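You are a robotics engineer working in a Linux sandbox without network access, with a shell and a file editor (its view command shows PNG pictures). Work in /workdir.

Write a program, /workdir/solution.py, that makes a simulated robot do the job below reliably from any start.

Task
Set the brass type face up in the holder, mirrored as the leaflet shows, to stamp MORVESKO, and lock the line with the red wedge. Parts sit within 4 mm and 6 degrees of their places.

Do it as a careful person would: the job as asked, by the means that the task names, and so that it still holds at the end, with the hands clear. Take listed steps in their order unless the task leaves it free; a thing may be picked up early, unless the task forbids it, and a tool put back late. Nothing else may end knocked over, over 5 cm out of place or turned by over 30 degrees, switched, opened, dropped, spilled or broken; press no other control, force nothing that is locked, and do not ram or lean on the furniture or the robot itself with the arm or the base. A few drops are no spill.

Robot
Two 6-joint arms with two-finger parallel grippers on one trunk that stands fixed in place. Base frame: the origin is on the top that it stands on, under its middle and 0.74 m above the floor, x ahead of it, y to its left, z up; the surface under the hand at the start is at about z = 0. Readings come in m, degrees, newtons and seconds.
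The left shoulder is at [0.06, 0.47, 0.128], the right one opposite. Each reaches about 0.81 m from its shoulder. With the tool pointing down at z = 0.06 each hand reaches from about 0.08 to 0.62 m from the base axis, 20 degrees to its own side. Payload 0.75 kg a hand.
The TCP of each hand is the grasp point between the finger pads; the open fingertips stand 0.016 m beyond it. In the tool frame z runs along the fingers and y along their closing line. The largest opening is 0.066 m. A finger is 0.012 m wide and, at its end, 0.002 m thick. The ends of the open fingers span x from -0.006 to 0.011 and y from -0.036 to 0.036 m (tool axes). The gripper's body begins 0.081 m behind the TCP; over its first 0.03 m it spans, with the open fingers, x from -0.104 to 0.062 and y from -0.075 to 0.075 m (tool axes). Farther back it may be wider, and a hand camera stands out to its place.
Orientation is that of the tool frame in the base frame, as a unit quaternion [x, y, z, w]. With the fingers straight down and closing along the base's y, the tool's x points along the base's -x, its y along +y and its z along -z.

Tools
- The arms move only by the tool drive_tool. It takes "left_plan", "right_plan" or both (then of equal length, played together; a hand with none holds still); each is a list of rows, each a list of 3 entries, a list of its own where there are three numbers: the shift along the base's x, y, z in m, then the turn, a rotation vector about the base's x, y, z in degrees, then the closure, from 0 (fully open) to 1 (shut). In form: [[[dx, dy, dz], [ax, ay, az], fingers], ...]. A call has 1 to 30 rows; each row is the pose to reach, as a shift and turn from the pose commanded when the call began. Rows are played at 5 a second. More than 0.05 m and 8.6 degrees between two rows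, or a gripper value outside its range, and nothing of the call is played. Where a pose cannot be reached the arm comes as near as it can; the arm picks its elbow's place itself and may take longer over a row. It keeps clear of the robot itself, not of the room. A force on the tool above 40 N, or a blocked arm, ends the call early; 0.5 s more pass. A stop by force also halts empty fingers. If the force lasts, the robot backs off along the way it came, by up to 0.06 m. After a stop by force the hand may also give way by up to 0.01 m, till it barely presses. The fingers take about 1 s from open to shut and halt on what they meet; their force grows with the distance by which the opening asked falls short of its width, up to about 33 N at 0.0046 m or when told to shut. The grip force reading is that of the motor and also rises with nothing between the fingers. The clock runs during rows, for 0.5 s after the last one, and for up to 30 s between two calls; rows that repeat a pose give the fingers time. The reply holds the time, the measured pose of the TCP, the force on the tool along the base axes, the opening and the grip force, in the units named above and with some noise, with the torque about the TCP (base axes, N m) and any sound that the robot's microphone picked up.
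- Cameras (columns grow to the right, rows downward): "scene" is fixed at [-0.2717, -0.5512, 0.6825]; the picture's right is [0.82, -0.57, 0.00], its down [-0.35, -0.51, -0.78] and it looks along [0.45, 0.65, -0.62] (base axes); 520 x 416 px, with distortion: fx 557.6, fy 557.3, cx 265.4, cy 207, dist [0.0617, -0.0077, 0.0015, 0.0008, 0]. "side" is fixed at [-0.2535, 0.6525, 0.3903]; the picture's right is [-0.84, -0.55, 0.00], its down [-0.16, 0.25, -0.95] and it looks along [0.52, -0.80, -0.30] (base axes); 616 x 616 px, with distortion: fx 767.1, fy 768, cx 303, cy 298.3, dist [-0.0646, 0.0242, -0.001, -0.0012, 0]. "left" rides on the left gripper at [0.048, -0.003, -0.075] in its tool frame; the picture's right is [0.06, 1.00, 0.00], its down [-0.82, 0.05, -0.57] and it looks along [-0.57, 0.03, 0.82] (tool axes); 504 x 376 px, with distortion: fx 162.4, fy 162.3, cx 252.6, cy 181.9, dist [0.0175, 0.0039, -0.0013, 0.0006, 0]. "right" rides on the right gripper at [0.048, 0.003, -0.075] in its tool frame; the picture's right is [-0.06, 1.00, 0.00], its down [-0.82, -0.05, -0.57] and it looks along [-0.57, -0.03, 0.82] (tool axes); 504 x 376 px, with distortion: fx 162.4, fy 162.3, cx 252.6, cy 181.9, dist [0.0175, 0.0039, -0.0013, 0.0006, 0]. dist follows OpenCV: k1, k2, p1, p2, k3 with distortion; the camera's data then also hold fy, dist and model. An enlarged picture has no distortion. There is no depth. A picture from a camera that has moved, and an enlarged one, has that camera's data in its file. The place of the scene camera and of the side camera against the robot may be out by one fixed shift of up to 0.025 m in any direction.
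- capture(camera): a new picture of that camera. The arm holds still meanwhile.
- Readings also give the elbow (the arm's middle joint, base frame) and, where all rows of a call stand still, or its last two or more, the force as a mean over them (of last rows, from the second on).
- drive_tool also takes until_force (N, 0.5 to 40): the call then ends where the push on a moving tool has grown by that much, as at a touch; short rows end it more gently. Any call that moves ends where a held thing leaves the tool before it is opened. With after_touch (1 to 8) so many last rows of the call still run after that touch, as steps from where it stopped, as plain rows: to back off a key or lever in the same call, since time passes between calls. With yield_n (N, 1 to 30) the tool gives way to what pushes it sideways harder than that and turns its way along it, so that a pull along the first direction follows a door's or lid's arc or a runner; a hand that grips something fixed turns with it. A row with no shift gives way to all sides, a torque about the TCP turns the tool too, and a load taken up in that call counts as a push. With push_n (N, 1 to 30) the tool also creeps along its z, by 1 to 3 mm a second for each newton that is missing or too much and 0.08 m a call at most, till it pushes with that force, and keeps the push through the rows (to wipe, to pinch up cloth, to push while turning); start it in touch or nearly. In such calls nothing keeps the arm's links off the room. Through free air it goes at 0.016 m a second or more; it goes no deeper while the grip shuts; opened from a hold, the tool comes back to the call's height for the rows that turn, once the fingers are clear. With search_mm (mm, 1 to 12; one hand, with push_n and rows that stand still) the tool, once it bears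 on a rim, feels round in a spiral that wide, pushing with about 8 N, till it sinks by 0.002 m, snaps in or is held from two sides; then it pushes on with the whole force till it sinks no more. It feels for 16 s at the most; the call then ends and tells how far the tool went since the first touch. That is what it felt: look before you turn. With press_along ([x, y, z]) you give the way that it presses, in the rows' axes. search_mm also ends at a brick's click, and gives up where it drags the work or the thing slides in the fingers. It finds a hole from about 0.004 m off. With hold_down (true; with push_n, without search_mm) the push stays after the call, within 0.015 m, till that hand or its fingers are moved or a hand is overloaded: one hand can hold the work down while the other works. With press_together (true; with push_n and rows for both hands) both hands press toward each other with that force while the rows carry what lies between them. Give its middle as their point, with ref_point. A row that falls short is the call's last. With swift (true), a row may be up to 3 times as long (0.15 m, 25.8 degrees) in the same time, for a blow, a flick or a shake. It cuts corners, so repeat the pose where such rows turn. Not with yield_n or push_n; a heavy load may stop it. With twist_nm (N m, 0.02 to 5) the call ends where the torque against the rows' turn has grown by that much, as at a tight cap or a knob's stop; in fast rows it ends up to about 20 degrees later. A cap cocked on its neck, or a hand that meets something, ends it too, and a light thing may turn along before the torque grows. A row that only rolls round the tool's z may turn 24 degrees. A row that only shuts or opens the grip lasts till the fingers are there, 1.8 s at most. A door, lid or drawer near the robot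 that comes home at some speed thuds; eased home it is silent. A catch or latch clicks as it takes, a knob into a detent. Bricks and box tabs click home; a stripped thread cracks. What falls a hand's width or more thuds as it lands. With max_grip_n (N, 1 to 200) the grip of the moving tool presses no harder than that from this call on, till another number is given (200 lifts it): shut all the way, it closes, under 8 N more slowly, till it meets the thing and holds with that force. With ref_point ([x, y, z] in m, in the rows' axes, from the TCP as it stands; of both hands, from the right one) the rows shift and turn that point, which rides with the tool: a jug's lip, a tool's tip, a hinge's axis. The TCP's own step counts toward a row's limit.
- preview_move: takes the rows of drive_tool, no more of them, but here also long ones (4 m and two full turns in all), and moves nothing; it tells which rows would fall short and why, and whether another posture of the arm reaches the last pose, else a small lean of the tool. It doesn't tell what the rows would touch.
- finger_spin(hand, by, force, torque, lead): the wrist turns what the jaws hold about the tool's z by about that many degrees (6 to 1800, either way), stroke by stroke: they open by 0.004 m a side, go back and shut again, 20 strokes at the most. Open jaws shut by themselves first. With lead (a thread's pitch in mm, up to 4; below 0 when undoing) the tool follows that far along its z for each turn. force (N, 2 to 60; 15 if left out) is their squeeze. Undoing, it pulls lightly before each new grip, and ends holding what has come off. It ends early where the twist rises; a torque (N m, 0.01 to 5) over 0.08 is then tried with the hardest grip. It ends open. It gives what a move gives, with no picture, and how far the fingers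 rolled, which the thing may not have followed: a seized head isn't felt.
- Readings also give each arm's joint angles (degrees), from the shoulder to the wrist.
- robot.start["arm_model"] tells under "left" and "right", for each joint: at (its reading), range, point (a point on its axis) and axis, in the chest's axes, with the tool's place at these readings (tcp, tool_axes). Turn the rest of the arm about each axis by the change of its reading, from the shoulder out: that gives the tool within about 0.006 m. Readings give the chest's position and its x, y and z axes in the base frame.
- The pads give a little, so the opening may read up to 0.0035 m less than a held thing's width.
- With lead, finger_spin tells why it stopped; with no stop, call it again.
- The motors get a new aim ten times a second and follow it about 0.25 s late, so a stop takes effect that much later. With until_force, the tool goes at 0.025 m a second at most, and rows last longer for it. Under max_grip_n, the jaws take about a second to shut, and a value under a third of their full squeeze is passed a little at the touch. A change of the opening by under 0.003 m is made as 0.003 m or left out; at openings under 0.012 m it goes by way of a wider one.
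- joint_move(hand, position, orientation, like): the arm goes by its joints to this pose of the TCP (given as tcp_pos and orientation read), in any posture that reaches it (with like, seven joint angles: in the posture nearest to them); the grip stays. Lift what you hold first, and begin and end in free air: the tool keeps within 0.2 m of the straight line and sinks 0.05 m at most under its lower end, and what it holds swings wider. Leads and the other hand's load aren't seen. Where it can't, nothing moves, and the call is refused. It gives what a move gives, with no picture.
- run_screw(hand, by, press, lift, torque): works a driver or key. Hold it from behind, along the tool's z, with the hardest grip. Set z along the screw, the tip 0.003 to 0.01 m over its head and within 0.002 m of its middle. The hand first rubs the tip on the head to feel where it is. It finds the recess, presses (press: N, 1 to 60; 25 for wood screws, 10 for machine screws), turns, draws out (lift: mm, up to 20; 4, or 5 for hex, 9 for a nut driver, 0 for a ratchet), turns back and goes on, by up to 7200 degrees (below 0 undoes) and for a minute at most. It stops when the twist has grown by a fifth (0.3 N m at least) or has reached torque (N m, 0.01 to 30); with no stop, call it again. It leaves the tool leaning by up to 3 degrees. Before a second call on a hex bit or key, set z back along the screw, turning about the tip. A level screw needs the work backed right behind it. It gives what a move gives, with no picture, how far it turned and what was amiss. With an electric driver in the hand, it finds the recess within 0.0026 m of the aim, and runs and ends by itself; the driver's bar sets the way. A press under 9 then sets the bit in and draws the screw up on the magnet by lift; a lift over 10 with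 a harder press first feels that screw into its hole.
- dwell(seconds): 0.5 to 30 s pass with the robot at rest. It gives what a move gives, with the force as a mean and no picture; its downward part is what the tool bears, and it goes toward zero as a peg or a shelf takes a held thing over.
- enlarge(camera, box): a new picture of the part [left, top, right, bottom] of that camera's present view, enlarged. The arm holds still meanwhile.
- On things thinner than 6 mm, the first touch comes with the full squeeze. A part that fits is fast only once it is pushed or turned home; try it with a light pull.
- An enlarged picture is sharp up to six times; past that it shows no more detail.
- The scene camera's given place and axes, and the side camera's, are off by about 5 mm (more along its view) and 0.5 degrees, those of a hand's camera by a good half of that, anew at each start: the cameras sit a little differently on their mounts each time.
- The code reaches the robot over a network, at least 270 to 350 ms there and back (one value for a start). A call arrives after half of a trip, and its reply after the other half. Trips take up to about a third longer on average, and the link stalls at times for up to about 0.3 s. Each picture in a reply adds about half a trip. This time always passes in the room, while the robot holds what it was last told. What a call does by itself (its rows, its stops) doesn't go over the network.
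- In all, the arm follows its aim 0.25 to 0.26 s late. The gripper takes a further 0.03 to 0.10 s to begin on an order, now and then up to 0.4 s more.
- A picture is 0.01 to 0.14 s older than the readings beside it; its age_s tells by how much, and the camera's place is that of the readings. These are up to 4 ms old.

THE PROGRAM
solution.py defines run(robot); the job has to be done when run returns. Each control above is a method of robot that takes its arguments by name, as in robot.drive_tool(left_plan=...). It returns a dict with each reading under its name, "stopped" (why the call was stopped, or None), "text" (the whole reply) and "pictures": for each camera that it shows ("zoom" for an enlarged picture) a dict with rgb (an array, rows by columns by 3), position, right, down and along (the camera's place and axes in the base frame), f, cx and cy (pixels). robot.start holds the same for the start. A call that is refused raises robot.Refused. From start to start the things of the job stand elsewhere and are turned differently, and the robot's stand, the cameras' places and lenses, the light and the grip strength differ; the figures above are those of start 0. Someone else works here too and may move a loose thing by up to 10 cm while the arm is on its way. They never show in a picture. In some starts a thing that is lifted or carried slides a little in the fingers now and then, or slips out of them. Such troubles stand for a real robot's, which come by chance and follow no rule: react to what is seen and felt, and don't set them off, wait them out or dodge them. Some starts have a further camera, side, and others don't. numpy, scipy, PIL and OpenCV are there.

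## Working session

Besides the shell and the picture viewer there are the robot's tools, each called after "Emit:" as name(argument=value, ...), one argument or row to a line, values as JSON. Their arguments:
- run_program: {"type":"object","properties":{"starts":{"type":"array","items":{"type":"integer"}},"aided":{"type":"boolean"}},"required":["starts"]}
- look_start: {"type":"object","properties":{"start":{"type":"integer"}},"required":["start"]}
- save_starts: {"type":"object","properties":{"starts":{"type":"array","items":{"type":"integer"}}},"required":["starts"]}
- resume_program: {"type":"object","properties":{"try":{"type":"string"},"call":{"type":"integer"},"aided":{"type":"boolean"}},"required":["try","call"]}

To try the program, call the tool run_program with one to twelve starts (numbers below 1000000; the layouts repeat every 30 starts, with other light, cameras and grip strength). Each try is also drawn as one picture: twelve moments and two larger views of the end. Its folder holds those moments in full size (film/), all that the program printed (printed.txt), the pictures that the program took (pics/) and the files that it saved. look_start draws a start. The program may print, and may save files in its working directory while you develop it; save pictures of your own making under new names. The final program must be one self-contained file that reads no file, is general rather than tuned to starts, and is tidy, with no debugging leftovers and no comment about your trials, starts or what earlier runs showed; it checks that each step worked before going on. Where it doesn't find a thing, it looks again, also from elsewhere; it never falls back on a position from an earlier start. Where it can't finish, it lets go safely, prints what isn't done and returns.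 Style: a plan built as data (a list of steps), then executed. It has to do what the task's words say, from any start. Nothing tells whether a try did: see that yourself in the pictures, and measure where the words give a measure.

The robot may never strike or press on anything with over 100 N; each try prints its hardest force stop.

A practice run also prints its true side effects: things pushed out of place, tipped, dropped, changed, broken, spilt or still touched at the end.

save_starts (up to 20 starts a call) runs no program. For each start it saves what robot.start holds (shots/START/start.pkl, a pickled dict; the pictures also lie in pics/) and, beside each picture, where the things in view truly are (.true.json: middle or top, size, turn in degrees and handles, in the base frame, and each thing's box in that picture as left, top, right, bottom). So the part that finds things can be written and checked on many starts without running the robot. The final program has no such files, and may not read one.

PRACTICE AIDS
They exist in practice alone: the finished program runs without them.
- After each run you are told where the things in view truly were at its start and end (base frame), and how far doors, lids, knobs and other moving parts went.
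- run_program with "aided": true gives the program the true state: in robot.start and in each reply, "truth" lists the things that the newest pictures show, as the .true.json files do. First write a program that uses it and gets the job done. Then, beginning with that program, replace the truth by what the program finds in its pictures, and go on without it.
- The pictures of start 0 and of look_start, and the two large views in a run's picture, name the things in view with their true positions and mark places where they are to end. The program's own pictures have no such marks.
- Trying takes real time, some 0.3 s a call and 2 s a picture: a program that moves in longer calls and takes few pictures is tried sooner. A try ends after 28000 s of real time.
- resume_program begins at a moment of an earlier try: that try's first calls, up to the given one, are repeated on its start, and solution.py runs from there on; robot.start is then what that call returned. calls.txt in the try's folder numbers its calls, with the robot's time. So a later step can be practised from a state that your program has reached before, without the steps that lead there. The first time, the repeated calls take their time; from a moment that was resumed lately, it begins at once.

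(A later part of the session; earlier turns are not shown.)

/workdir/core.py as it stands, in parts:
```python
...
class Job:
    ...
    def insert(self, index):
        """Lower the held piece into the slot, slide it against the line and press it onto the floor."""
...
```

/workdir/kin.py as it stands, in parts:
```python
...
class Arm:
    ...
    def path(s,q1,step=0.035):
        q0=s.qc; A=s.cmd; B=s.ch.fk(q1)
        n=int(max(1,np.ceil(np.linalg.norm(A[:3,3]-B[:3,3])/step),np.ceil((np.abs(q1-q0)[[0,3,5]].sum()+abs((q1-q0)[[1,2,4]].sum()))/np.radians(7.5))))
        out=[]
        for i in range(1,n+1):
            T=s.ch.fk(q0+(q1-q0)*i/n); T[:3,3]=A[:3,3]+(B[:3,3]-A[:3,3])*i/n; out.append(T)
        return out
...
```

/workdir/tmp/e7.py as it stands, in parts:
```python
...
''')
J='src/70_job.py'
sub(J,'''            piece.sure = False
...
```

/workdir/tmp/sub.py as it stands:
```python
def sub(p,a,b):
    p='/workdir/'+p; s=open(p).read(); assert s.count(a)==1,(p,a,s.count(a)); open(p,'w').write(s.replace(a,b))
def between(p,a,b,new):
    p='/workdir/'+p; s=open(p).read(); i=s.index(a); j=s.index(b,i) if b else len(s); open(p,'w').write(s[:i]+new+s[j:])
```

```bash
cd /workdir && sed -n 1510,1830p solution.py
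```

```text
# ---------------------------------------------------------------------------- the job

HOVER = shift(z=35 * MM)
BEARINGS = np.arange(12) * 30 * DEG
ACROSS_LINE = np.array([0, 25, -25, 50, -50, 180, 155, -155, 130, -130]) * DEG
VIEWING_TURNS = np.array([hand_down(0, 0, 0, yaw * DEG, lean * DEG)
                          for yaw in range(0, 360, 30) for lean in (0, -18, 18)])

# Where each arm looks from: x, distance to its side, turn of the camera toward that side, lean.
SURVEY = [(0.25, 0.33, 90, -15), (0.26, 0.25, 90, 0), (0.25, 0.14, 90, 0), (0.25, 0.03, 90, 0),
          (0.24, 0.10, 160, 0), (0.26, 0.20, 20, -12), (0.27, 0.24, -60, 12)]
SEARCH = [(0.30, 0.42, 90, -15), (0.32, 0.30, 90, 0), (0.30, 0.17, 90, 0), (0.30, 0.06, 90, -10),
          (0.21, 0.08, 90, -10), (0.17, 0.18, 90, 0), (0.16, 0.28, 90, 0)]


def turn_between(a, b):
    return abs((a - b + np.pi) % (2 * np.pi) - np.pi)


class Job:
    """The two arms at work; only one is over the bench at a time."""

    def __init__(self, robot):
        self.robot, ruling = robot, Ruling()
        self.hands = [Hand(robot, name, ruling) for name in ("left", "right")]
        self.bench = Bench([hand.chain.shoulder for hand in self.hands])
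        self.planner = Planner(self.hands, self.bench)
        self.active = self.held = None
        self.doubts, self.holder_lost = 0, False

    # ---- getting about

    @staticmethod
    def parked(hand):
        return hand_down(0.27, hand.side * 0.45, 0.2, -hand.side * 0.5)

    def route(self, hand, goal):
        """Poses that lead up, across and over the goal without touching anything; or None."""
        obstacles = self.bench.obstacles(self.held and self.held[0])
        load = carry(inv(self.held[1].grip), hull_of(self.held[0].kind)) if self.held else ()

        def spare(tips):
            return clearance(obstacles, tips, hand.opening, load)

        for height, detour in product(TRAVEL_HEIGHTS, (None, 0.26, 0.32, 0.2)):
            start, end = raised([hand.tip, goal], height)
            between = [] if detour is None else [shift(detour - tip[0, 3]) @ tip for tip in (start, end)]
            tips = [start, *between, end]
            joints = [hand.joints_for(tip) for tip in tips]
            way = hand.tip_at(np.vstack([hand.way(a, b, 20 * MM) for a, b in zip(joints, joints[1:])]))
            in_reach = hand.slack(way).min() > min(hand.slack(start), 0) - 4 * DEG * (detour is None)
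            if in_reach and spare(way) >= min(0, spare(hand.tip), spare(goal)) - 0.1 * MM:
                return tips
        return None

    def engage(self, hand):
        """Make this the working hand, after moving the other one aside."""
        other, self.active = self.active, self.active or hand
        if other not in (None, hand):
            self.travel(other, self.parked(other))
            self.active = hand

    def travel(self, hand, goal):
        """Go through free air to a pose; one that can't be reached is remembered."""
        self.engage(hand)
        tips = self.route(hand, goal)
        try:
            if tips is None:
                raise OutOfReach("there is no free way for the arm")
            if tips[0][2, 3] > hand.tip[2, 3] + 10 * MM:
                hand.move(tips[0])
            hand.move(*tips[1:])
            if norm(difference(hand.tip, goal)[:3]) > 5 * MM:
                hand.move(goal)
        except OutOfReach:
            self.planner.failed += [goal, inv(HOVER) @ goal]
            raise

    # ---- looking

    def look(self, hand):
        view = hand.look()
        if self.bench.holder is not None:
            if self.held:
                self.held[0].frame = view.tip @ inv(self.held[1].grip)
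            self.bench.notice(view.without([(self.held[0].frame, np.full(3, 15 * MM))] if self.held else []))
        return view

    def sweep(self, stations):
        """Wide pictures by both arms from these stations."""
        views = []
        for hand in sorted(self.hands, key=lambda hand: hand is not self.active):
            self.open_wide(hand)
            for x, y, yaw, lean in stations:
                tip = hand_down(x, hand.side * y, 0.115, -hand.side * yaw * DEG, lean * DEG)
                if hand.slack(tip) > 0 and clearance(self.bench.obstacles(), tip, FULL_OPENING) > 0:
                    self.travel(hand, tip)
                    views.append(self.look(hand))
        return views

    def open_wide(self, hand):
        if hand.closure > 0:
            self.travel(hand, raised(hand.tip, TRAVEL_HEIGHTS[0]))
            hand.set_opening(FULL_OPENING)

    def viewpoints(self, place, bearings):
        """Hands and poses that show a place at a slant from these compass directions, nearest first."""
        options = []
        for hand, bearing in product(self.hands, bearings):
            eye = place + 0.15 * np.array([0.65 * np.cos(bearing), 0.65 * np.sin(bearing), 1])
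            tips = VIEWING_TURNS.copy()
            tips[:, :3, 3] = eye - tips[:, :3, :3] @ hand.eye[:3, 3]
            right, down, ahead = ((place - eye) @ (tips @ hand.eye)[:, :3, :3]).T
            above_fingers = (np.abs(right) < 0.8 * ahead) & (down < -0.4 * ahead)
            between_fingers = (np.abs(right) < 0.12 * ahead) & (down < 0.25 * ahead)
            costs = (np.abs(hand.joints_for(tips) - hand.joints).sum(1) + 10 * (1 + tips[:, 2, 2])
                     + 2 * strain(hand, tips) + 3 * (hand is not self.active) + 2 * (self.bench.inside_mat(eye) < 0))
            usable = (down > -0.85 * ahead) & (above_fingers | between_fingers) & np.isfinite(costs)
            options += [(cost, hand, tip) for cost, tip in zip(costs[usable], tips[usable])]
        return [option[1:] for option in sorted(options, key=lambda option: option[0])]

    def view_of(self, place, bearings, radius=27 * MM):
        """An enlarged picture of a place from one of these compass directions, or None."""
        for hand, tip in self.viewpoints(place, bearings):
            untried = all(norm(tip - failed) > 0.01 for failed in self.planner.failed)
            if untried and clearance(self.bench.obstacles(), tip, FULL_OPENING) > 3 * MM and hand.clears_base(tip):
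                self.open_wide(hand)
                self.travel(hand, tip)
                return hand.zoom(self.look(hand), place, radius)
        return None

    def wedge_in_slot(self, view, middles):
        """The wedge, if it stands in the slot at about one of these places."""
        seat = self.bench.seat(len(LINE)).frame
        for middle in middles:
            if self.bench.in_slot(middle) and abs(middle[2] - seat[2, 3]) < MM:
                frame = fit_wedge(view, seat @ shift(x=carry(inv(seat), middle)[0]))
                return None if frame is None else Piece(WEDGE, frame)
        return None

    def examine(self, rough):
        """Find out what a roughly known piece is and how it lies."""
        bench, kind = self.bench, WEDGE if rough.kind == WEDGE else UNREAD
        bearings, silhouettes, piece = ACROSS_LINE if bench.over_holder(rough.place) else BEARINGS, [], None
        for tries in range(1, 6):
            lying = piece is not None and abs(piece.frame[2, 2]) < 0.7
            toward_face = BEARINGS[turn_between(BEARINGS, heading(piece.frame[:3, 2])) < 25 * DEG] if lying else ()
            neighbours = bench.neighbours(rough)
            radius = (40 if neighbours or bench.over_holder(rough.place) else 30) * MM
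            view = self.view_of(rough.place, toward_face, radius) or self.view_of(rough.place, bearings, radius)
            if view is None:
                break
            for other in neighbours:
                frame = refind(view, other)
                other.frame = other.frame if frame is None else frame
            taken = heading(view.frame[:3, 3] - rough.place)
            bearings = bearings[turn_between(bearings, taken) > (70 if tries < 3 else 40) * DEG]
            silhouette = Silhouette(bench.masked(view, rough), kind, rough.place, bench.in_slot(rough.place))
            if silhouette.found:
                silhouettes.append(silhouette)
                height = meeting_point(silhouettes)[2] if len(silhouettes) > 1 else rough.place[2]
                rough.frame = shift(*view.at_height(silhouette.middle, np.clip(height, 7 * MM, 60 * MM)))
                middles = bench.standing_places(view, rough.place)
                piece = self.wedge_in_slot(view, middles) if kind == WEDGE else read_upright(view, middles)
                piece = None if piece is None or bench.knows(piece) else piece
            elif tries > len(silhouettes) + 1:
                break
            if piece is None and len(silhouettes) >= 3:
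                piece = make_out(silhouettes, kind)
            if piece is not None and (piece.kind != UNREAD or tries > 3):
                break
        if piece is None and len(silhouettes) == 2:
            piece = make_out(silhouettes, kind)
        bench.replace(rough, piece)

    def examine_all(self):
        """Examine every roughly known piece, those on the working hand's side first."""
        while rough := [piece for piece in self.bench.loose if not piece.sure]:
            here, side = self.active.tip[:3, 3], self.active.side
            self.examine(min(rough, key=lambda piece: norm(piece.place - here) + (piece.place[1] * side < 0)))

    def find_label(self, piece):
        """Turn the frame of a letter that looks alike both ways round so that its label is at its foot."""
        frames = np.array([piece.frame @ spin(z=angle * DEG) for angle in ALIKE_TURNS[piece.kind]])
        votes, unviewed = np.zeros(len(frames)), BEARINGS
        for _ in range(5):
            sides = heading(-frames[votes == votes.max(), :3, 1].T)
            shown = (turn_between(unviewed[:, None], sides) < 53 * DEG).sum(1)
            view = next(filter(None, (self.view_of(piece.place, unviewed[shown == count]) for count in (2, 1))), None)
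            if view is None:
                break
            unviewed = unviewed[turn_between(unviewed, heading(view.frame[:3, 3] - piece.place)) > 20 * DEG]
            frames = shift(*self.relocate(view, piece)) @ frames
            votes += [{True: 3, False: -1, None: 0}[bears_label(self.bench.masked(view, piece), frame)]
                      for frame in frames]
            if np.sum(votes > 0) == 1:
                break
        clear = np.sum(votes == votes.max()) == 1
        piece.frame, piece.sense_known = frames[votes.argmax()], clear or self.doubts > 1
        self.doubts += not clear

    def relocate(self, view, piece):
        """Update a loose piece from a close picture; returns how far it lay from where it was thought to be."""
        frame = self.bench.refind(view, piece)
        if frame is None:
            piece.sure, self.bench.dismissed = False, []
            raise Trouble(f"the {piece.kind} is not where it was")
        offset, piece.frame = frame[:3, 3] - piece.place, frame
        return offset

    def find(self, kind):
        """A loose piece of this kind; failing that, a fallen type whose face could not be read for sure."""
        for stations in ((), SURVEY[:4], SEARCH):
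            if stations is SEARCH:
                self.bench.dismissed = []
            if stations:
                self.sweep(stations)
            self.examine_all()
            found = [piece for piece in self.bench.loose if piece.kind == kind]
            if found:
                return min(found, key=lambda piece: piece.place[1] - self.bench.in_slot(piece.place))
            fallen = [piece for piece in self.bench.loose if piece.kind == UNREAD
                      or stations is SEARCH and piece.kind in GLYPHS and not piece.upright]
            if fallen and stations and kind != WEDGE:
                return fallen[0]
        raise Trouble(f"the {kind} can't be found")

    # ---- handling

    def pick(self, piece, hold):
        """Measure a piece from just above it, take it and lift it; the pose counts as failed till it has worked."""
        hand, width = hold.hand, hold.width(piece.kind)
        self.planner.failed.append(piece.frame @ hold.grip)
        self.travel(hand, HOVER @ piece.frame @ hold.grip)
        hand.set_opening(width + hold.finger_room)
        if norm(self.relocate(hand.zoom(self.look(hand), piece.place, 27 * MM), piece)) > 8 * MM:
            raise Trouble(f"the {piece.kind} has moved")
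        tip = piece.frame @ hold.grip
        overlap = -self.planner.spare(hold, piece, piece.frame)
        if hand.slack(tip) < -0.2 * DEG or overlap > (6 if hold.rough else 2.5) * MM:
            raise Trouble(f"no room to take the {piece.kind}")
        up = np.cross(tip[:3, 1], np.cross((0, 0, 1), tip[:3, 1]))
        hand.settle(shift(*up * 19 * MM) @ tip)
        piece.sure = False
        hand.move(tip, pace=10 * MM)
        if norm(difference(hand.tip, tip)[:3]) > 7 * MM:
            raise Trouble(f"the fingers didn't come down beside the {piece.kind}")
        if norm(difference(hand.tip, tip)[:3]) > 1.2 * MM:
            hand.settle(tip, (1.2 * MM, 1.2 * MM, 0.8 * MM), tries=2)
        hand.set_opening(0)
        tolerance = 12 if hold.rough else 4 if piece.kind == UNREAD else 1.3
        if hand.opening < 8 * MM or abs(hand.opening + 0.85 * MM - width) > tolerance * MM:
            hand.set_opening(max(width, hand.opening) + FINGER_ROOM)
            raise Trouble(f"the fingers didn't close squarely on the {piece.kind}")
        self.planner.failed.pop()
        self.bench.loose.remove(piece)
        piece.sure = True
        self.held = piece, replace(hold, grip=hold.grip @ shift(*carry(inv(tip), hand.tip[:3, 3]) * (1, 0, 1)))
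        hand.move(HOVER @ tip, pace=12 * MM, free=False)

    def check_held(self):
        piece, hold = self.held
        if hold.hand.opening < 8 * MM:
            raise Trouble(f"the {piece.kind} slipped out")

    def release(self):
        """Open the fingers a little and draw them straight up."""
        piece, hold = self.held
        self.check_held()
        piece.frame = hold.hand.tip @ inv(hold.grip)
        hold.hand.set_opening(hold.hand.opening + MM + FINGER_ROOM)
        self.held = None
        self.bench.loose.append(piece)
        hold.hand.move(shift(z=40 * MM) @ hold.hand.tip, pace=12 * MM, free=False)

    def put_down(self, goal):
        """Set the held piece on the mat; one that was tipped on the way has to be examined anew."""
        piece, hold = self.held
        tip, was_upright = goal @ hold.grip, piece.upright
        self.planner.failed.append(tip)
        self.travel(hold.hand, HOVER @ tip)
        self.check_held()
        self.look(hold.hand)
        if self.bench.room_at(goal[:3, 3]) < 18 * MM:
            raise Trouble("something is in the way on the mat")
        hold.hand.settle(shift(z=8 * MM) @ tip, (1.5 * MM,) * 3)
        hold.hand.move(shift(z=-2 * MM) @ tip, pace=4 * MM, free=False)
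        if hold.hand.tip[2, 3] > tip[2, 3] + MM:
            hold.hand.move(shift(z=-5 * MM) @ tip, pace=4 * MM, free=False)
        piece.sure = was_upright and goal[2, 2] > 0.999 and not hold.rough
        self.release()
        self.planner.failed.pop()
        piece.frame = shift(*(piece.place - goal[:3, 3]) * (1, 1, 0)) @ goal

    def aim_at_seat(self, index):
        """Measure the holder and the held piece in one picture; a piece that has slid is to be taken anew."""
        piece, hold = self.held
        self.travel(hold.hand, HOVER @ self.bench.seat(index).entry @ hold.grip)
        self.check_held()
        wide = self.look(hold.hand)
        view = hold.hand.zoom(wide, piece.place - (0, 0, 8 * MM), 40 * MM)
        holder = fit_holder([view.without([piece.box])], self.bench.holder)
        if holder is None:
            self.holder_lost = True
            raise Trouble("the holder is not where it was")
        self.bench.holder = holder
        if any(self.bench.over_holder(other.place) for other in self.bench.loose):
            raise Trouble("something lies on the holder")
        piece.frame = view.tip @ inv(hold.grip)
        seen = refind(view.without([self.bench.handle]), piece)
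        if seen is None or norm(seen[:3, 3] - piece.place) > (2 + self.doubts) * MM:
            self.doubts += 1
            raise Trouble(f"the {piece.kind} has slid in the fingers")
        hold.grip = shift(x=piece.frame[:3, 0] @ (piece.place - seen[:3, 3])) @ hold.grip

    def enter_slot(self, index, aside):
        """Lower the held piece to just above the slot's floor; False if it comes to rest on the rim."""
        self.aim_at_seat(index)
        hold = self.held[1]
```

```bash
cd /workdir && sed -n 1830,2100p solution.py; cat devtail.py
```

```text
        hold = self.held[1]
        entry = self.bench.seat(index).entry @ shift(y=aside) @ hold.grip
        hold.hand.settle(shift(z=15 * MM) @ entry, (0.4 * MM, MM, MM))
        hold.hand.move(shift(z=2 * MM) @ entry, pace=6 * MM, free=False)
        return hold.hand.tip[2, 3] < entry[2, 3] + 7.5 * MM

    def insert(self, index):
        """Lower the held piece into the slot, slide it against the line and press it onto the floor."""
        piece, hold = self.held
        if not any(self.enter_slot(index, aside * MM) for aside in (0, 0, 1.3, -1.3)):
            raise Trouble(f"the {piece.kind} doesn't go into the slot")
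        hand, seat = hold.hand, self.bench.seat(index).frame
        seated, overshoot = seat @ hold.grip, (0 if piece.kind == WEDGE else MM) * seat[:3, 0]
        hand.move(shift(*2 * overshoot + (0, 0, 2 * MM)) @ seated, pace=3 * MM, free=False)
        hand.move(shift(*overshoot - (0, 0, 3 * MM)) @ seated, pace=3 * MM, free=False)
        self.release()
        piece.frame = seat
        if not self.is_seated(hand.zoom(self.look(hand), piece.place, 35 * MM), piece, min(self.doubts / 3, 1)):
            piece.sure, self.doubts = False, self.doubts + 1
            raise Trouble(f"the {piece.kind} doesn't sit right")
        self.bench.loose.remove(piece)
        self.bench.line.append(piece)
        self.doubts = 0

    def is_seated(self, view, piece, leniency):
        """Whether a piece shows in its seat; one that stands proud shows off to the side."""
        seen = self.bench.refind(view, piece)
        if seen is None:
            return False
        offset = inv(piece.frame) @ seen
        limits = (np.array([3.0, 1.8]) + leniency * np.array([1.5, 1.2])) * MM
        return np.all(np.abs(offset[:2, 3]) < limits) and abs(heading(offset[:3, 0])) < 8 * DEG

    def recover(self):
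        """After trouble: lift the hand clear, and set down or look for what it held."""
        hand = self.active
        if hand is None:
            return
        if not hand.aim_known:
            hand.back_off(TRAVEL_HEIGHTS[0])
        if self.held and hand.opening < 8 * MM:
            piece, self.held = self.held[0], None
            below = shift(*hand.tip[:2, 3], self.bench.rough_height(hand.tip[:3, 3]))
            self.bench.loose.append(Piece(piece.kind, below, sure=False))
            self.bench.dismissed = []
        if self.held:
            piece, hold = self.held
            frame = hand.tip @ inv(hold.grip)
            rests = [rest for rest in FACES if can_set_down(rest @ hold.grip)]
            rest = min(rests, key=lambda rest: norm(rest[2, :3] - frame[2, :3]), default=pose(frame[:3, :3]))
            goal = self.planner.put_down(hold, piece, rest)
            if goal is None:
                self.planner.failed = []
                raise Trouble("there is no place to set the piece down")
            self.put_down(goal)
            piece.sure = False
        if self.holder_lost:
            self.survey()

    # ---- the steps

    def get_ready(self):
        """Put both arms at their own sides, and learn how far they may swing."""
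        for hand in self.hands:
            hand.take_stand(hand.joints_for(self.parked(hand)))
            hand.find_swing_limit()
            if not hand.aim_known:
                raise Trouble("an arm was stopped")

    def survey(self):
        """Calibrate the arms on the mat's ruling, and find the mat, the holder, the leaflet and the pieces."""
        views = []
        for stations in (SURVEY, SEARCH):
            views += [view for view in self.sweep(stations) if view.measured]
            mat = find_mat(views) if views else None
            holder = None if mat is None else find_holder(views, mat)
            if holder is not None:
                self.bench.mat, self.bench.holder, self.bench.leaflet = mat, holder, find_leaflet(views, mat)
                self.holder_lost = False
                for view in views:
                    self.bench.notice(view)
                return
        raise Trouble("the holder can't be found")

    def sight_fingertips(self):
        """Show each camera its own fingertips against bare mat."""
        for hand in sorted(self.hands, key=lambda hand: hand is not self.active):
            self.open_wide(hand)
            tips = np.array([hand_down(x, y, 0.065, yaw * DEG) for x, y, _ in self.bench.free_spots()
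                             for yaw in range(0, 360, 45)])
            eyes, fingers = (tips @ hand.eye)[:, None, :3, 3], finger_outline(FULL_OPENING)[0][::8]
            sights = fingers @ np.swapaxes(tips[:, :3, :3], 1, 2) + tips[:, None, :3, 3] - eyes
            behind = eyes + sights * (MAT_Z + 5 * MM - eyes[..., 2:]) / sights[..., 2:]
            costs = strain(hand, tips) - np.minimum(self.bench.room_at(behind), 25 * MM).mean(1) / MM
            costs += 0.1 * np.abs(hand.joints_for(tips) - hand.joints).sum(1)
            free = (tips[k] for k in np.argsort(costs)
                    if np.isfinite(costs[k]) and clearance(self.bench.obstacles(), tips[k], FULL_OPENING) > 8 * MM)
            for tip in islice(free, 0, 40, 5):
                self.travel(hand, tip)
                if sight_fingers(hand):
                    break
            else:
                raise Trouble("the fingertips can't be seen")

    def clear_holder(self, strays):
        """Take a loose piece off the holder; where none can be reached, the end of the line has to go first."""
        for piece in strays:
            move = self.planner.clearing_move(piece)
            if move is not None:
                self.pick(piece, move[0])
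                return self.put_down(move[1])
        strays[0].sure, self.planner.failed = False, []
        self.bench.loose += self.bench.line[-1:]
        del self.bench.line[-1:]
        raise Trouble(f"there is no way to get the {strays[0].kind} off the holder")

    def take_toward(self, piece, seat):
        """Make the next move with a piece; True if it is then held ready for its seat."""
        if piece.upright and piece.in_doubt:
            self.find_label(piece)
        move = self.planner.next_move(piece, seat)
        if move is None:
            piece.sure, self.planner.failed = False, []
            raise Trouble(f"there is no way to take hold of the {piece.kind}")
        hold, stopover = move
        self.pick(piece, hold)
        if stopover is not None:
            self.put_down(stopover)
        return stopover is None

    def set_piece(self, last):
        """Work till the line is set up to this place of the sequence."""
        for _ in range(24):
            index = len(self.bench.line)
            if index > last:
                return
            piece = self.find(SEQUENCE[index])
            strays = [other for other in self.bench.loose if self.bench.over_holder(other.place)]
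            if strays and (strays != [piece] or piece.kind == WEDGE or not piece.upright):
                self.clear_holder(sorted(strays, key=lambda stray: -stray.place[2]))
            elif self.take_toward(piece, self.bench.seat(index)):
                self.insert(index)
        raise Trouble("the piece doesn't get to its seat")

    def note_spares(self):
        """Read all types, and remember where those stand that the line doesn't need."""
        self.examine_all()
        spares = [piece for piece in self.bench.loose if piece.upright and piece.kind in set(GLYPHS) - set(LINE)]
        for piece in spares:
            if piece.in_doubt:
                self.find_label(piece)
        self.bench.spare_seats = [Seat(piece.kind, piece.frame, piece.frame) for piece in spares]

    def restore_spares(self):
        """Put back any spare type that has been knocked out of its place."""
        for seat in self.bench.spare_seats:
            for _ in range(8):
                piece = self.find(seat.kind)
                view = self.view_of(piece.place, BEARINGS)
                if view is not None:
                    self.relocate(view, piece)
                offsets = np.array([difference(piece.frame @ spin(z=angle * DEG), seat.frame)
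                                    for angle in ALIKE_TURNS.get(piece.kind, (0,))])
                if norm(offsets[0, :3]) < 30 * MM and norm(offsets[:, 3:], axis=1).min() < 24 * DEG:
                    break
                if self.take_toward(piece, seat):
                    self.put_down(seat.frame)
            else:
                raise Trouble(f"the spare {seat.kind} doesn't get back to its place")

    def press_wedge(self):
        """Push the wedge home with the shut fingers."""
        wedge = self.bench.line[-1]
        top = wedge.frame @ shift(z=WEDGE_SIZE[2] / 2)
        holds = [Hold(hand, grip_from(np.array([0, 0, -1]), np.array([0, sign, 0]), lean * DEG, 0), abs(lean) / 12)
                 for hand, sign, lean in product(self.hands, (1, -1), (0, 10, -10, 20, -20, 30, -30))]
        hold = min((hold for hold in holds if clearance(self.bench.obstacles(wedge), top @ hold.grip, 0) > -MM),
                   key=lambda hold: self.planner.effort(hold, top) + 0.3 * (hold.hand is not self.active))
        hand, tip = hold.hand, top @ hold.grip
        self.travel(hand, HOVER @ tip)
        self.look(hand)
        hand.set_opening(0)
        hand.settle(shift(z=8 * MM) @ tip, (MM, MM, 1.5 * MM))
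        hand.move(shift(z=-13 * MM) @ tip, pace=3 * MM, free=False)
        height = hand.tip[2, 3] - tip[2, 3]
        hand.move(HOVER @ tip, pace=10 * MM, free=False)
        if height > 3 * MM:
            raise Trouble("the wedge stands proud")

    def inspect(self):
        """Look at the line from its side, where a piece that stands proud shows too; set anew what is amiss."""
        bench = self.bench
        if len(bench.line) < len(SEQUENCE):
            self.set_piece(len(LINE))
            self.press_wedge()
        for first in range(0, len(SEQUENCE), 3):
            doubtful, middle, sides = bench.line[first:first + 3], bench.line[first + 1].place, ACROSS_LINE
            for _ in range(3):
                view = self.view_of(middle, sides, 36 * MM) if doubtful else None
                if view is not None:
                    sides = sides[turn_between(sides, heading(view.frame[:3, 3] - middle)) > 20 * DEG]
                    doubtful = [piece for piece in doubtful if not self.is_seated(view, piece, 1)]
            if doubtful:
                index = bench.line.index(doubtful[0])
                bench.loose += bench.line[index:]
                bench.line, doubtful[0].sure = bench.line[:index], False
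                raise Trouble(f"the {doubtful[0].kind} doesn't sit right")

    def withdraw(self):
        """Take the working hand away from the bench and open it."""
        hand = self.active
        if hand is not None:
            self.travel(hand, self.parked(hand))
            hand.set_opening(FULL_OPENING)

    def let_go(self):
        """Lower what is still held onto whatever is below it, and open the fingers."""
        if self.held:
            hand = self.held[1].hand
            try:
                hand.play([hand.joints_for(shift(z=MAT_Z - hand.tip[2, 3]) @ hand.tip)], until_force=8)
            except Trouble:
                pass
            self.held = None
            hand.set_opening(hand.opening + FINGER_ROOM)
            hand.back_off(TRAVEL_HEIGHTS[0])

    def attempt(self, action, *arguments, tries=16):
        """Do a step, recovering from trouble in between; returns what went wrong at last, or None.

        A fit or a choice that has nothing to go on raises ValueError, which counts as trouble too.
        """
        trouble = None
        for _ in range(tries):
            try:
                if trouble is not None:
                    self.recover()
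                return action(self, *arguments)
            except (Trouble, ValueError, self.robot.Refused) as error:
                trouble = error
        return trouble


PLAN = [
    ("move the arms aside", Job.get_ready),
    ("survey the bench", Job.survey),
    ("sight the fingertips", Job.sight_fingertips),
    ("read the types", Job.note_spares),
    *[(f"set the {letter}", Job.set_piece, index) for index, letter in enumerate(LINE)],
    ("put in the wedge", Job.set_piece, len(LINE)),
    ("push the wedge home", Job.press_wedge),
    ("check the spare types", Job.restore_spares),
    ("inspect the line", Job.inspect),
    ("take the hands clear", Job.withdraw),
]


def run(robot):
    job = Job(robot)
    for number, (title, *step) in enumerate(PLAN):
        trouble = job.attempt(*step)
        if trouble is not None:
            for action in (Job.recover, Job.let_go, Job.withdraw):
                job.attempt(action, tries=2)
            print(f"Stopped because {trouble}. Not done: " + "; ".join(step[0] for step in PLAN[number:]))
            return
        print("Done:", title)


# ======== development tracing
import pickle as _pk, time as _time, traceback as _tb
np.set_printoptions(precision=1, suppress=True, linewidth=220)
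class _Rb:
    def __init__(s, r): s.r=r; s.start=r.start; s.Refused=r.Refused; s.n=0; s.t=0; s.notes=[]; s.last=r.start
    def __getattr__(s, name):
        f=getattr(s.r,name)
        def g(**kw):
            s.n+=1; out=f(**kw); s.t=out.get('t',s.t); s.last=out
            s.notes.append(('call',s.n,name,kw,{k:v for k,v in out.items() if k!='pictures'}))
            if out.get('stopped') or 'out of reach' in out.get('text','') or 'hear' in out.get('text','') or 'sound' in out.get('text',''):
                _say('!!',name,out.get('stopped'),[l for l in out['text'].split('\n') if 'reach' in l or 'sound' in l or 'hear' in l])
            return out
        return g
_rb=None; _stack=[]
_tr=[]
def _say(*a): _tr.append(' '.join(map(str,('%4d %5.0f'%(_rb.n,_rb.t),'  '*len(_stack),*a))))
def _fmt(a):
    if isinstance(a,Piece): return '%s%s%s y%d%s'%(a.kind[:6],'' if a.sure else '?',a.place/MM,heading(a.frame[:3,0])/DEG,'' if a.upright else ' z%s'%(a.frame[:3,2]*10))
    if isinstance(a,Hold): return a.hand.name+' g%s'%(a.grip[:3,3]/MM)
    if isinstance(a,Hand): return a.name
    if isinstance(a,View): return 'view'
    if isinstance(a,np.ndarray) and a.shape==(4,4): return '%s y%d l%d'%(a[:3,3]/MM,heading(a[:3,0])/DEG,np.arccos(min(1,abs(a[2,2])))/DEG)
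    if isinstance(a,np.ndarray): return str(a/MM)
    if isinstance(a,(tuple,list)): return ' '.join(map(_fmt,a))
    return str(a)
def _wrap(cls,name,before=True,after=False):
    f=getattr(cls,name)
    def g(self,*a,**k):
        if before: _say(name,_fmt(a))
        _stack.append(name)
        try: out=f(self,*a,**k)
        except (Trouble,ValueError) as e:
            if not getattr(e,'told',0): e.told=1; _say('TROUBLE',e if isinstance(e,Trouble) else _tb.format_exc())
            raise
        finally: _stack.pop()
        if after: _say(name,'->',_fmt(out))
        return out
    setattr(cls,name,g)
for _n in ('pick','put_down','insert','recover','find_label'): _wrap(Job,_n)
for _n in ('travel','examine','find','set_piece','inspect','restore_spares','note_spares','survey','sight_fingertips','press_wedge'): _wrap(Job,_n,False)
def _pv(h,o,a,k):
    if _job.bench.holder is not None: _say('preview',h.name,h.tip_at(a[0][-1])[:3,3]/MM,o,'' if o else _rb.last['text'][:150])
_wrap(Job,'relocate',False,True); _wrap(Bench,'replace'); _wrap(Planner,'next_move',False)
PLAN=[(t,getattr(Job,f.__name__),*a) for t,f,*a in PLAN]
def _wrapf(name,show):
    f=globals()[name]
    def g(*a,**k):
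        out=f(*a,**k); s=show(out,*a)
        if s: _say(name,s)
        return out
    globals()[name]=g
_d=lambda a,b:'None' if a is None else str((difference(a,b)/[MM,MM,MM,DEG,DEG,DEG])[[0,1,5]])
_wrapf("refind",lambda o,v,p,*a:_stack[-1]!="relocate" and p.kind+' '+_d(o,p.frame))
_wrapf('fit_holder',lambda o,v,f,*a:_d(o,f))
_wrapf('bears_label',lambda o,*a:o is not None and str(o))
_wrapf('sight_fingers',lambda o,h:'%s %s %s'%(h.name,o,h.eye[:3,3]/MM))
def _hook(name,after):
    f=getattr(Hand,name)
    def g(self,*a,**k):
        out=f(self,*a,**k); after(self,out,a,k); return out
    setattr(Hand,name,g)
def _note(h,v,a,k):
    b=_job.bench
    _rb.notes.append(('view',_rb.n,h.name,v.frame,v.measured,h.eye,MAT_TINT/np.median(h.tints,0) if h.tints else np.ones(3),h.opening,list(_stack),
        [(p.kind,p.frame.copy(),p.sure) for p in b.loose+b.line],b.holder,_job.held and (_job.held[0].kind,_job.held[1].grip)))
    if v.dist.any():
        m=difference(v.tip,h._before)
        if not v.measured or norm(m[:3])>2*MM: _say('look',h.name,v.measured,m[:3]/MM)
_look=Hand.look
def _l(self): self._before=self.tip; return _look(self)
Hand.look=_l
_hook('_may_follow',_pv); _hook('look',_note); _hook('zoom',_note)
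_hook('move',lambda h,o,a,k:_stack and _stack[-1] in('insert','put_down','press_wedge') and k.get('pace',1)<7*MM and _say('moved',difference(h.tip,a[-1])[:3]/MM,np.array(h.reading[h.name+'_force'])))
_hook('settle',lambda h,o,a,k:norm((o:=difference(h.tip,a[0]))[:3])>1.5*MM and _say('settle',o[:3]/MM))
_hook('set_opening',lambda h,o,a,k:a[0]==0 and _say('shut',round(h.opening/MM,2),h.reading[h.name+'_gripper_force']))
INJECT=0
_rng=None
_pick=Job.pick
def _drop(self,piece,hold):
    global _rng
    _pick(self,piece,hold)
    if INJECT:
        _rng=_rng or np.random.default_rng(int(abs(self.bench.holder[0,3])*1e7))
        _drop.n=getattr(_drop,'n',0)
        others=[p for p in self.bench.loose if p.sure and norm(p.place-piece.place)<0.13]
        if _drop.n<INJECT and others and _rng.random()<0.4:
            _drop.n+=1; o=min(others,key=lambda p:norm(p.place-piece.place)-0.05*(p.kind in 'TNA'))
            off=np.append((o.place-piece.place)[:2]+_rng.uniform(-16,16,2)*MM,_rng.uniform(0,25)*MM)
            tip=shift(*off)@hold.hand.tip
            if hold.hand.slack(tip)>0 and clearance(self.bench.obstacles(),tip,30*MM)>0:
                self.travel(hold.hand,tip); hold.hand.move(tip)
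                _say('INJECT drop onto',o.kind)
                hold.hand.set_opening(30*MM); hold.hand.set_opening(0); self.check_held()
Job.pick=_drop
_init=Job.__init__
def _i(self,robot):
    global _job; _init(self,robot); _job=self
Job.__init__=_i
_run=run
def run(robot):
    global _rb; _rb=_Rb(robot); t0=_time.time()
    import builtins
    globals()['print']=lambda *a,**k:_say(*a) if a[0]=='Done:' else builtins.print(*a,**k)
    try: _run(_rb)
    finally:
        b=_job.bench; _pk.dump(dict(notes=_rb.notes,mat=b.mat,leaflet=b.leaflet,origin=_job.hands[0].ruling.origin),open('notes.pkl','wb'))
        open('trace.txt','w').write('\n'.join(_tr)+'\n')
        print('troubles',sum('TROUBLE' in l for l in _tr),'time',round(_rb.t),'origin',_job.hands[0].ruling.origin*1000,'calls',_rb.n,'real',round(_time.time()-t0),'cpu',round(_time.process_time()))
```

```bash
cd /workdir && python - <<'E'
import sys; sys.path.insert(0,'tmp')
from sub import sub
sub('src/70_job.py',"""                trouble = error
        return trouble""","""                trouble = error
                print("Trouble:", error)
        return trouble""")
E
./build.sh final && diff core.py solution.py && tail -45 solution.py && md5sum solution.py
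```

```text
            self.held = None
            hand.set_opening(hand.opening + FINGER_ROOM)
            hand.back_off(TRAVEL_HEIGHTS[0])

    def attempt(self, action, *arguments, tries=16):
        """Do a step, recovering from trouble in between; returns what went wrong at last, or None.

        A fit or a choice that has nothing to go on raises ValueError, which counts as trouble too.
        """
        trouble = None
        for _ in range(tries):
            try:
                if trouble is not None:
                    self.recover()
                return action(self, *arguments)
            except (Trouble, ValueError, self.robot.Refused) as error:
                trouble = error
                print("Trouble:", error)
        return trouble


PLAN = [
    ("move the arms aside", Job.get_ready),
    ("survey the bench", Job.survey),
    ("sight the fingertips", Job.sight_fingertips),
    ("read the types", Job.note_spares),
    *[(f"set the {letter}", Job.set_piece, index) for index, letter in enumerate(LINE)],
    ("put in the wedge", Job.set_piece, len(LINE)),
    ("push the wedge home", Job.press_wedge),
    ("check the spare types", Job.restore_spares),
    ("inspect the line", Job.inspect),
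    ("take the hands clear", Job.withdraw),
]


def run(robot):
    job = Job(robot)
    for number, (title, *step) in enumerate(PLAN):
        trouble = job.attempt(*step)
        if trouble is not None:
            for action in (Job.recover, Job.let_go, Job.withdraw):
                job.attempt(action, tries=2)
            print(f"Stopped because {trouble}. Not done: " + "; ".join(step[0] for step in PLAN[number:]))
            return
        print("Done:", title)
9b8404b92dcfc5a9e9eb9bf7fd688322  solution.py
```

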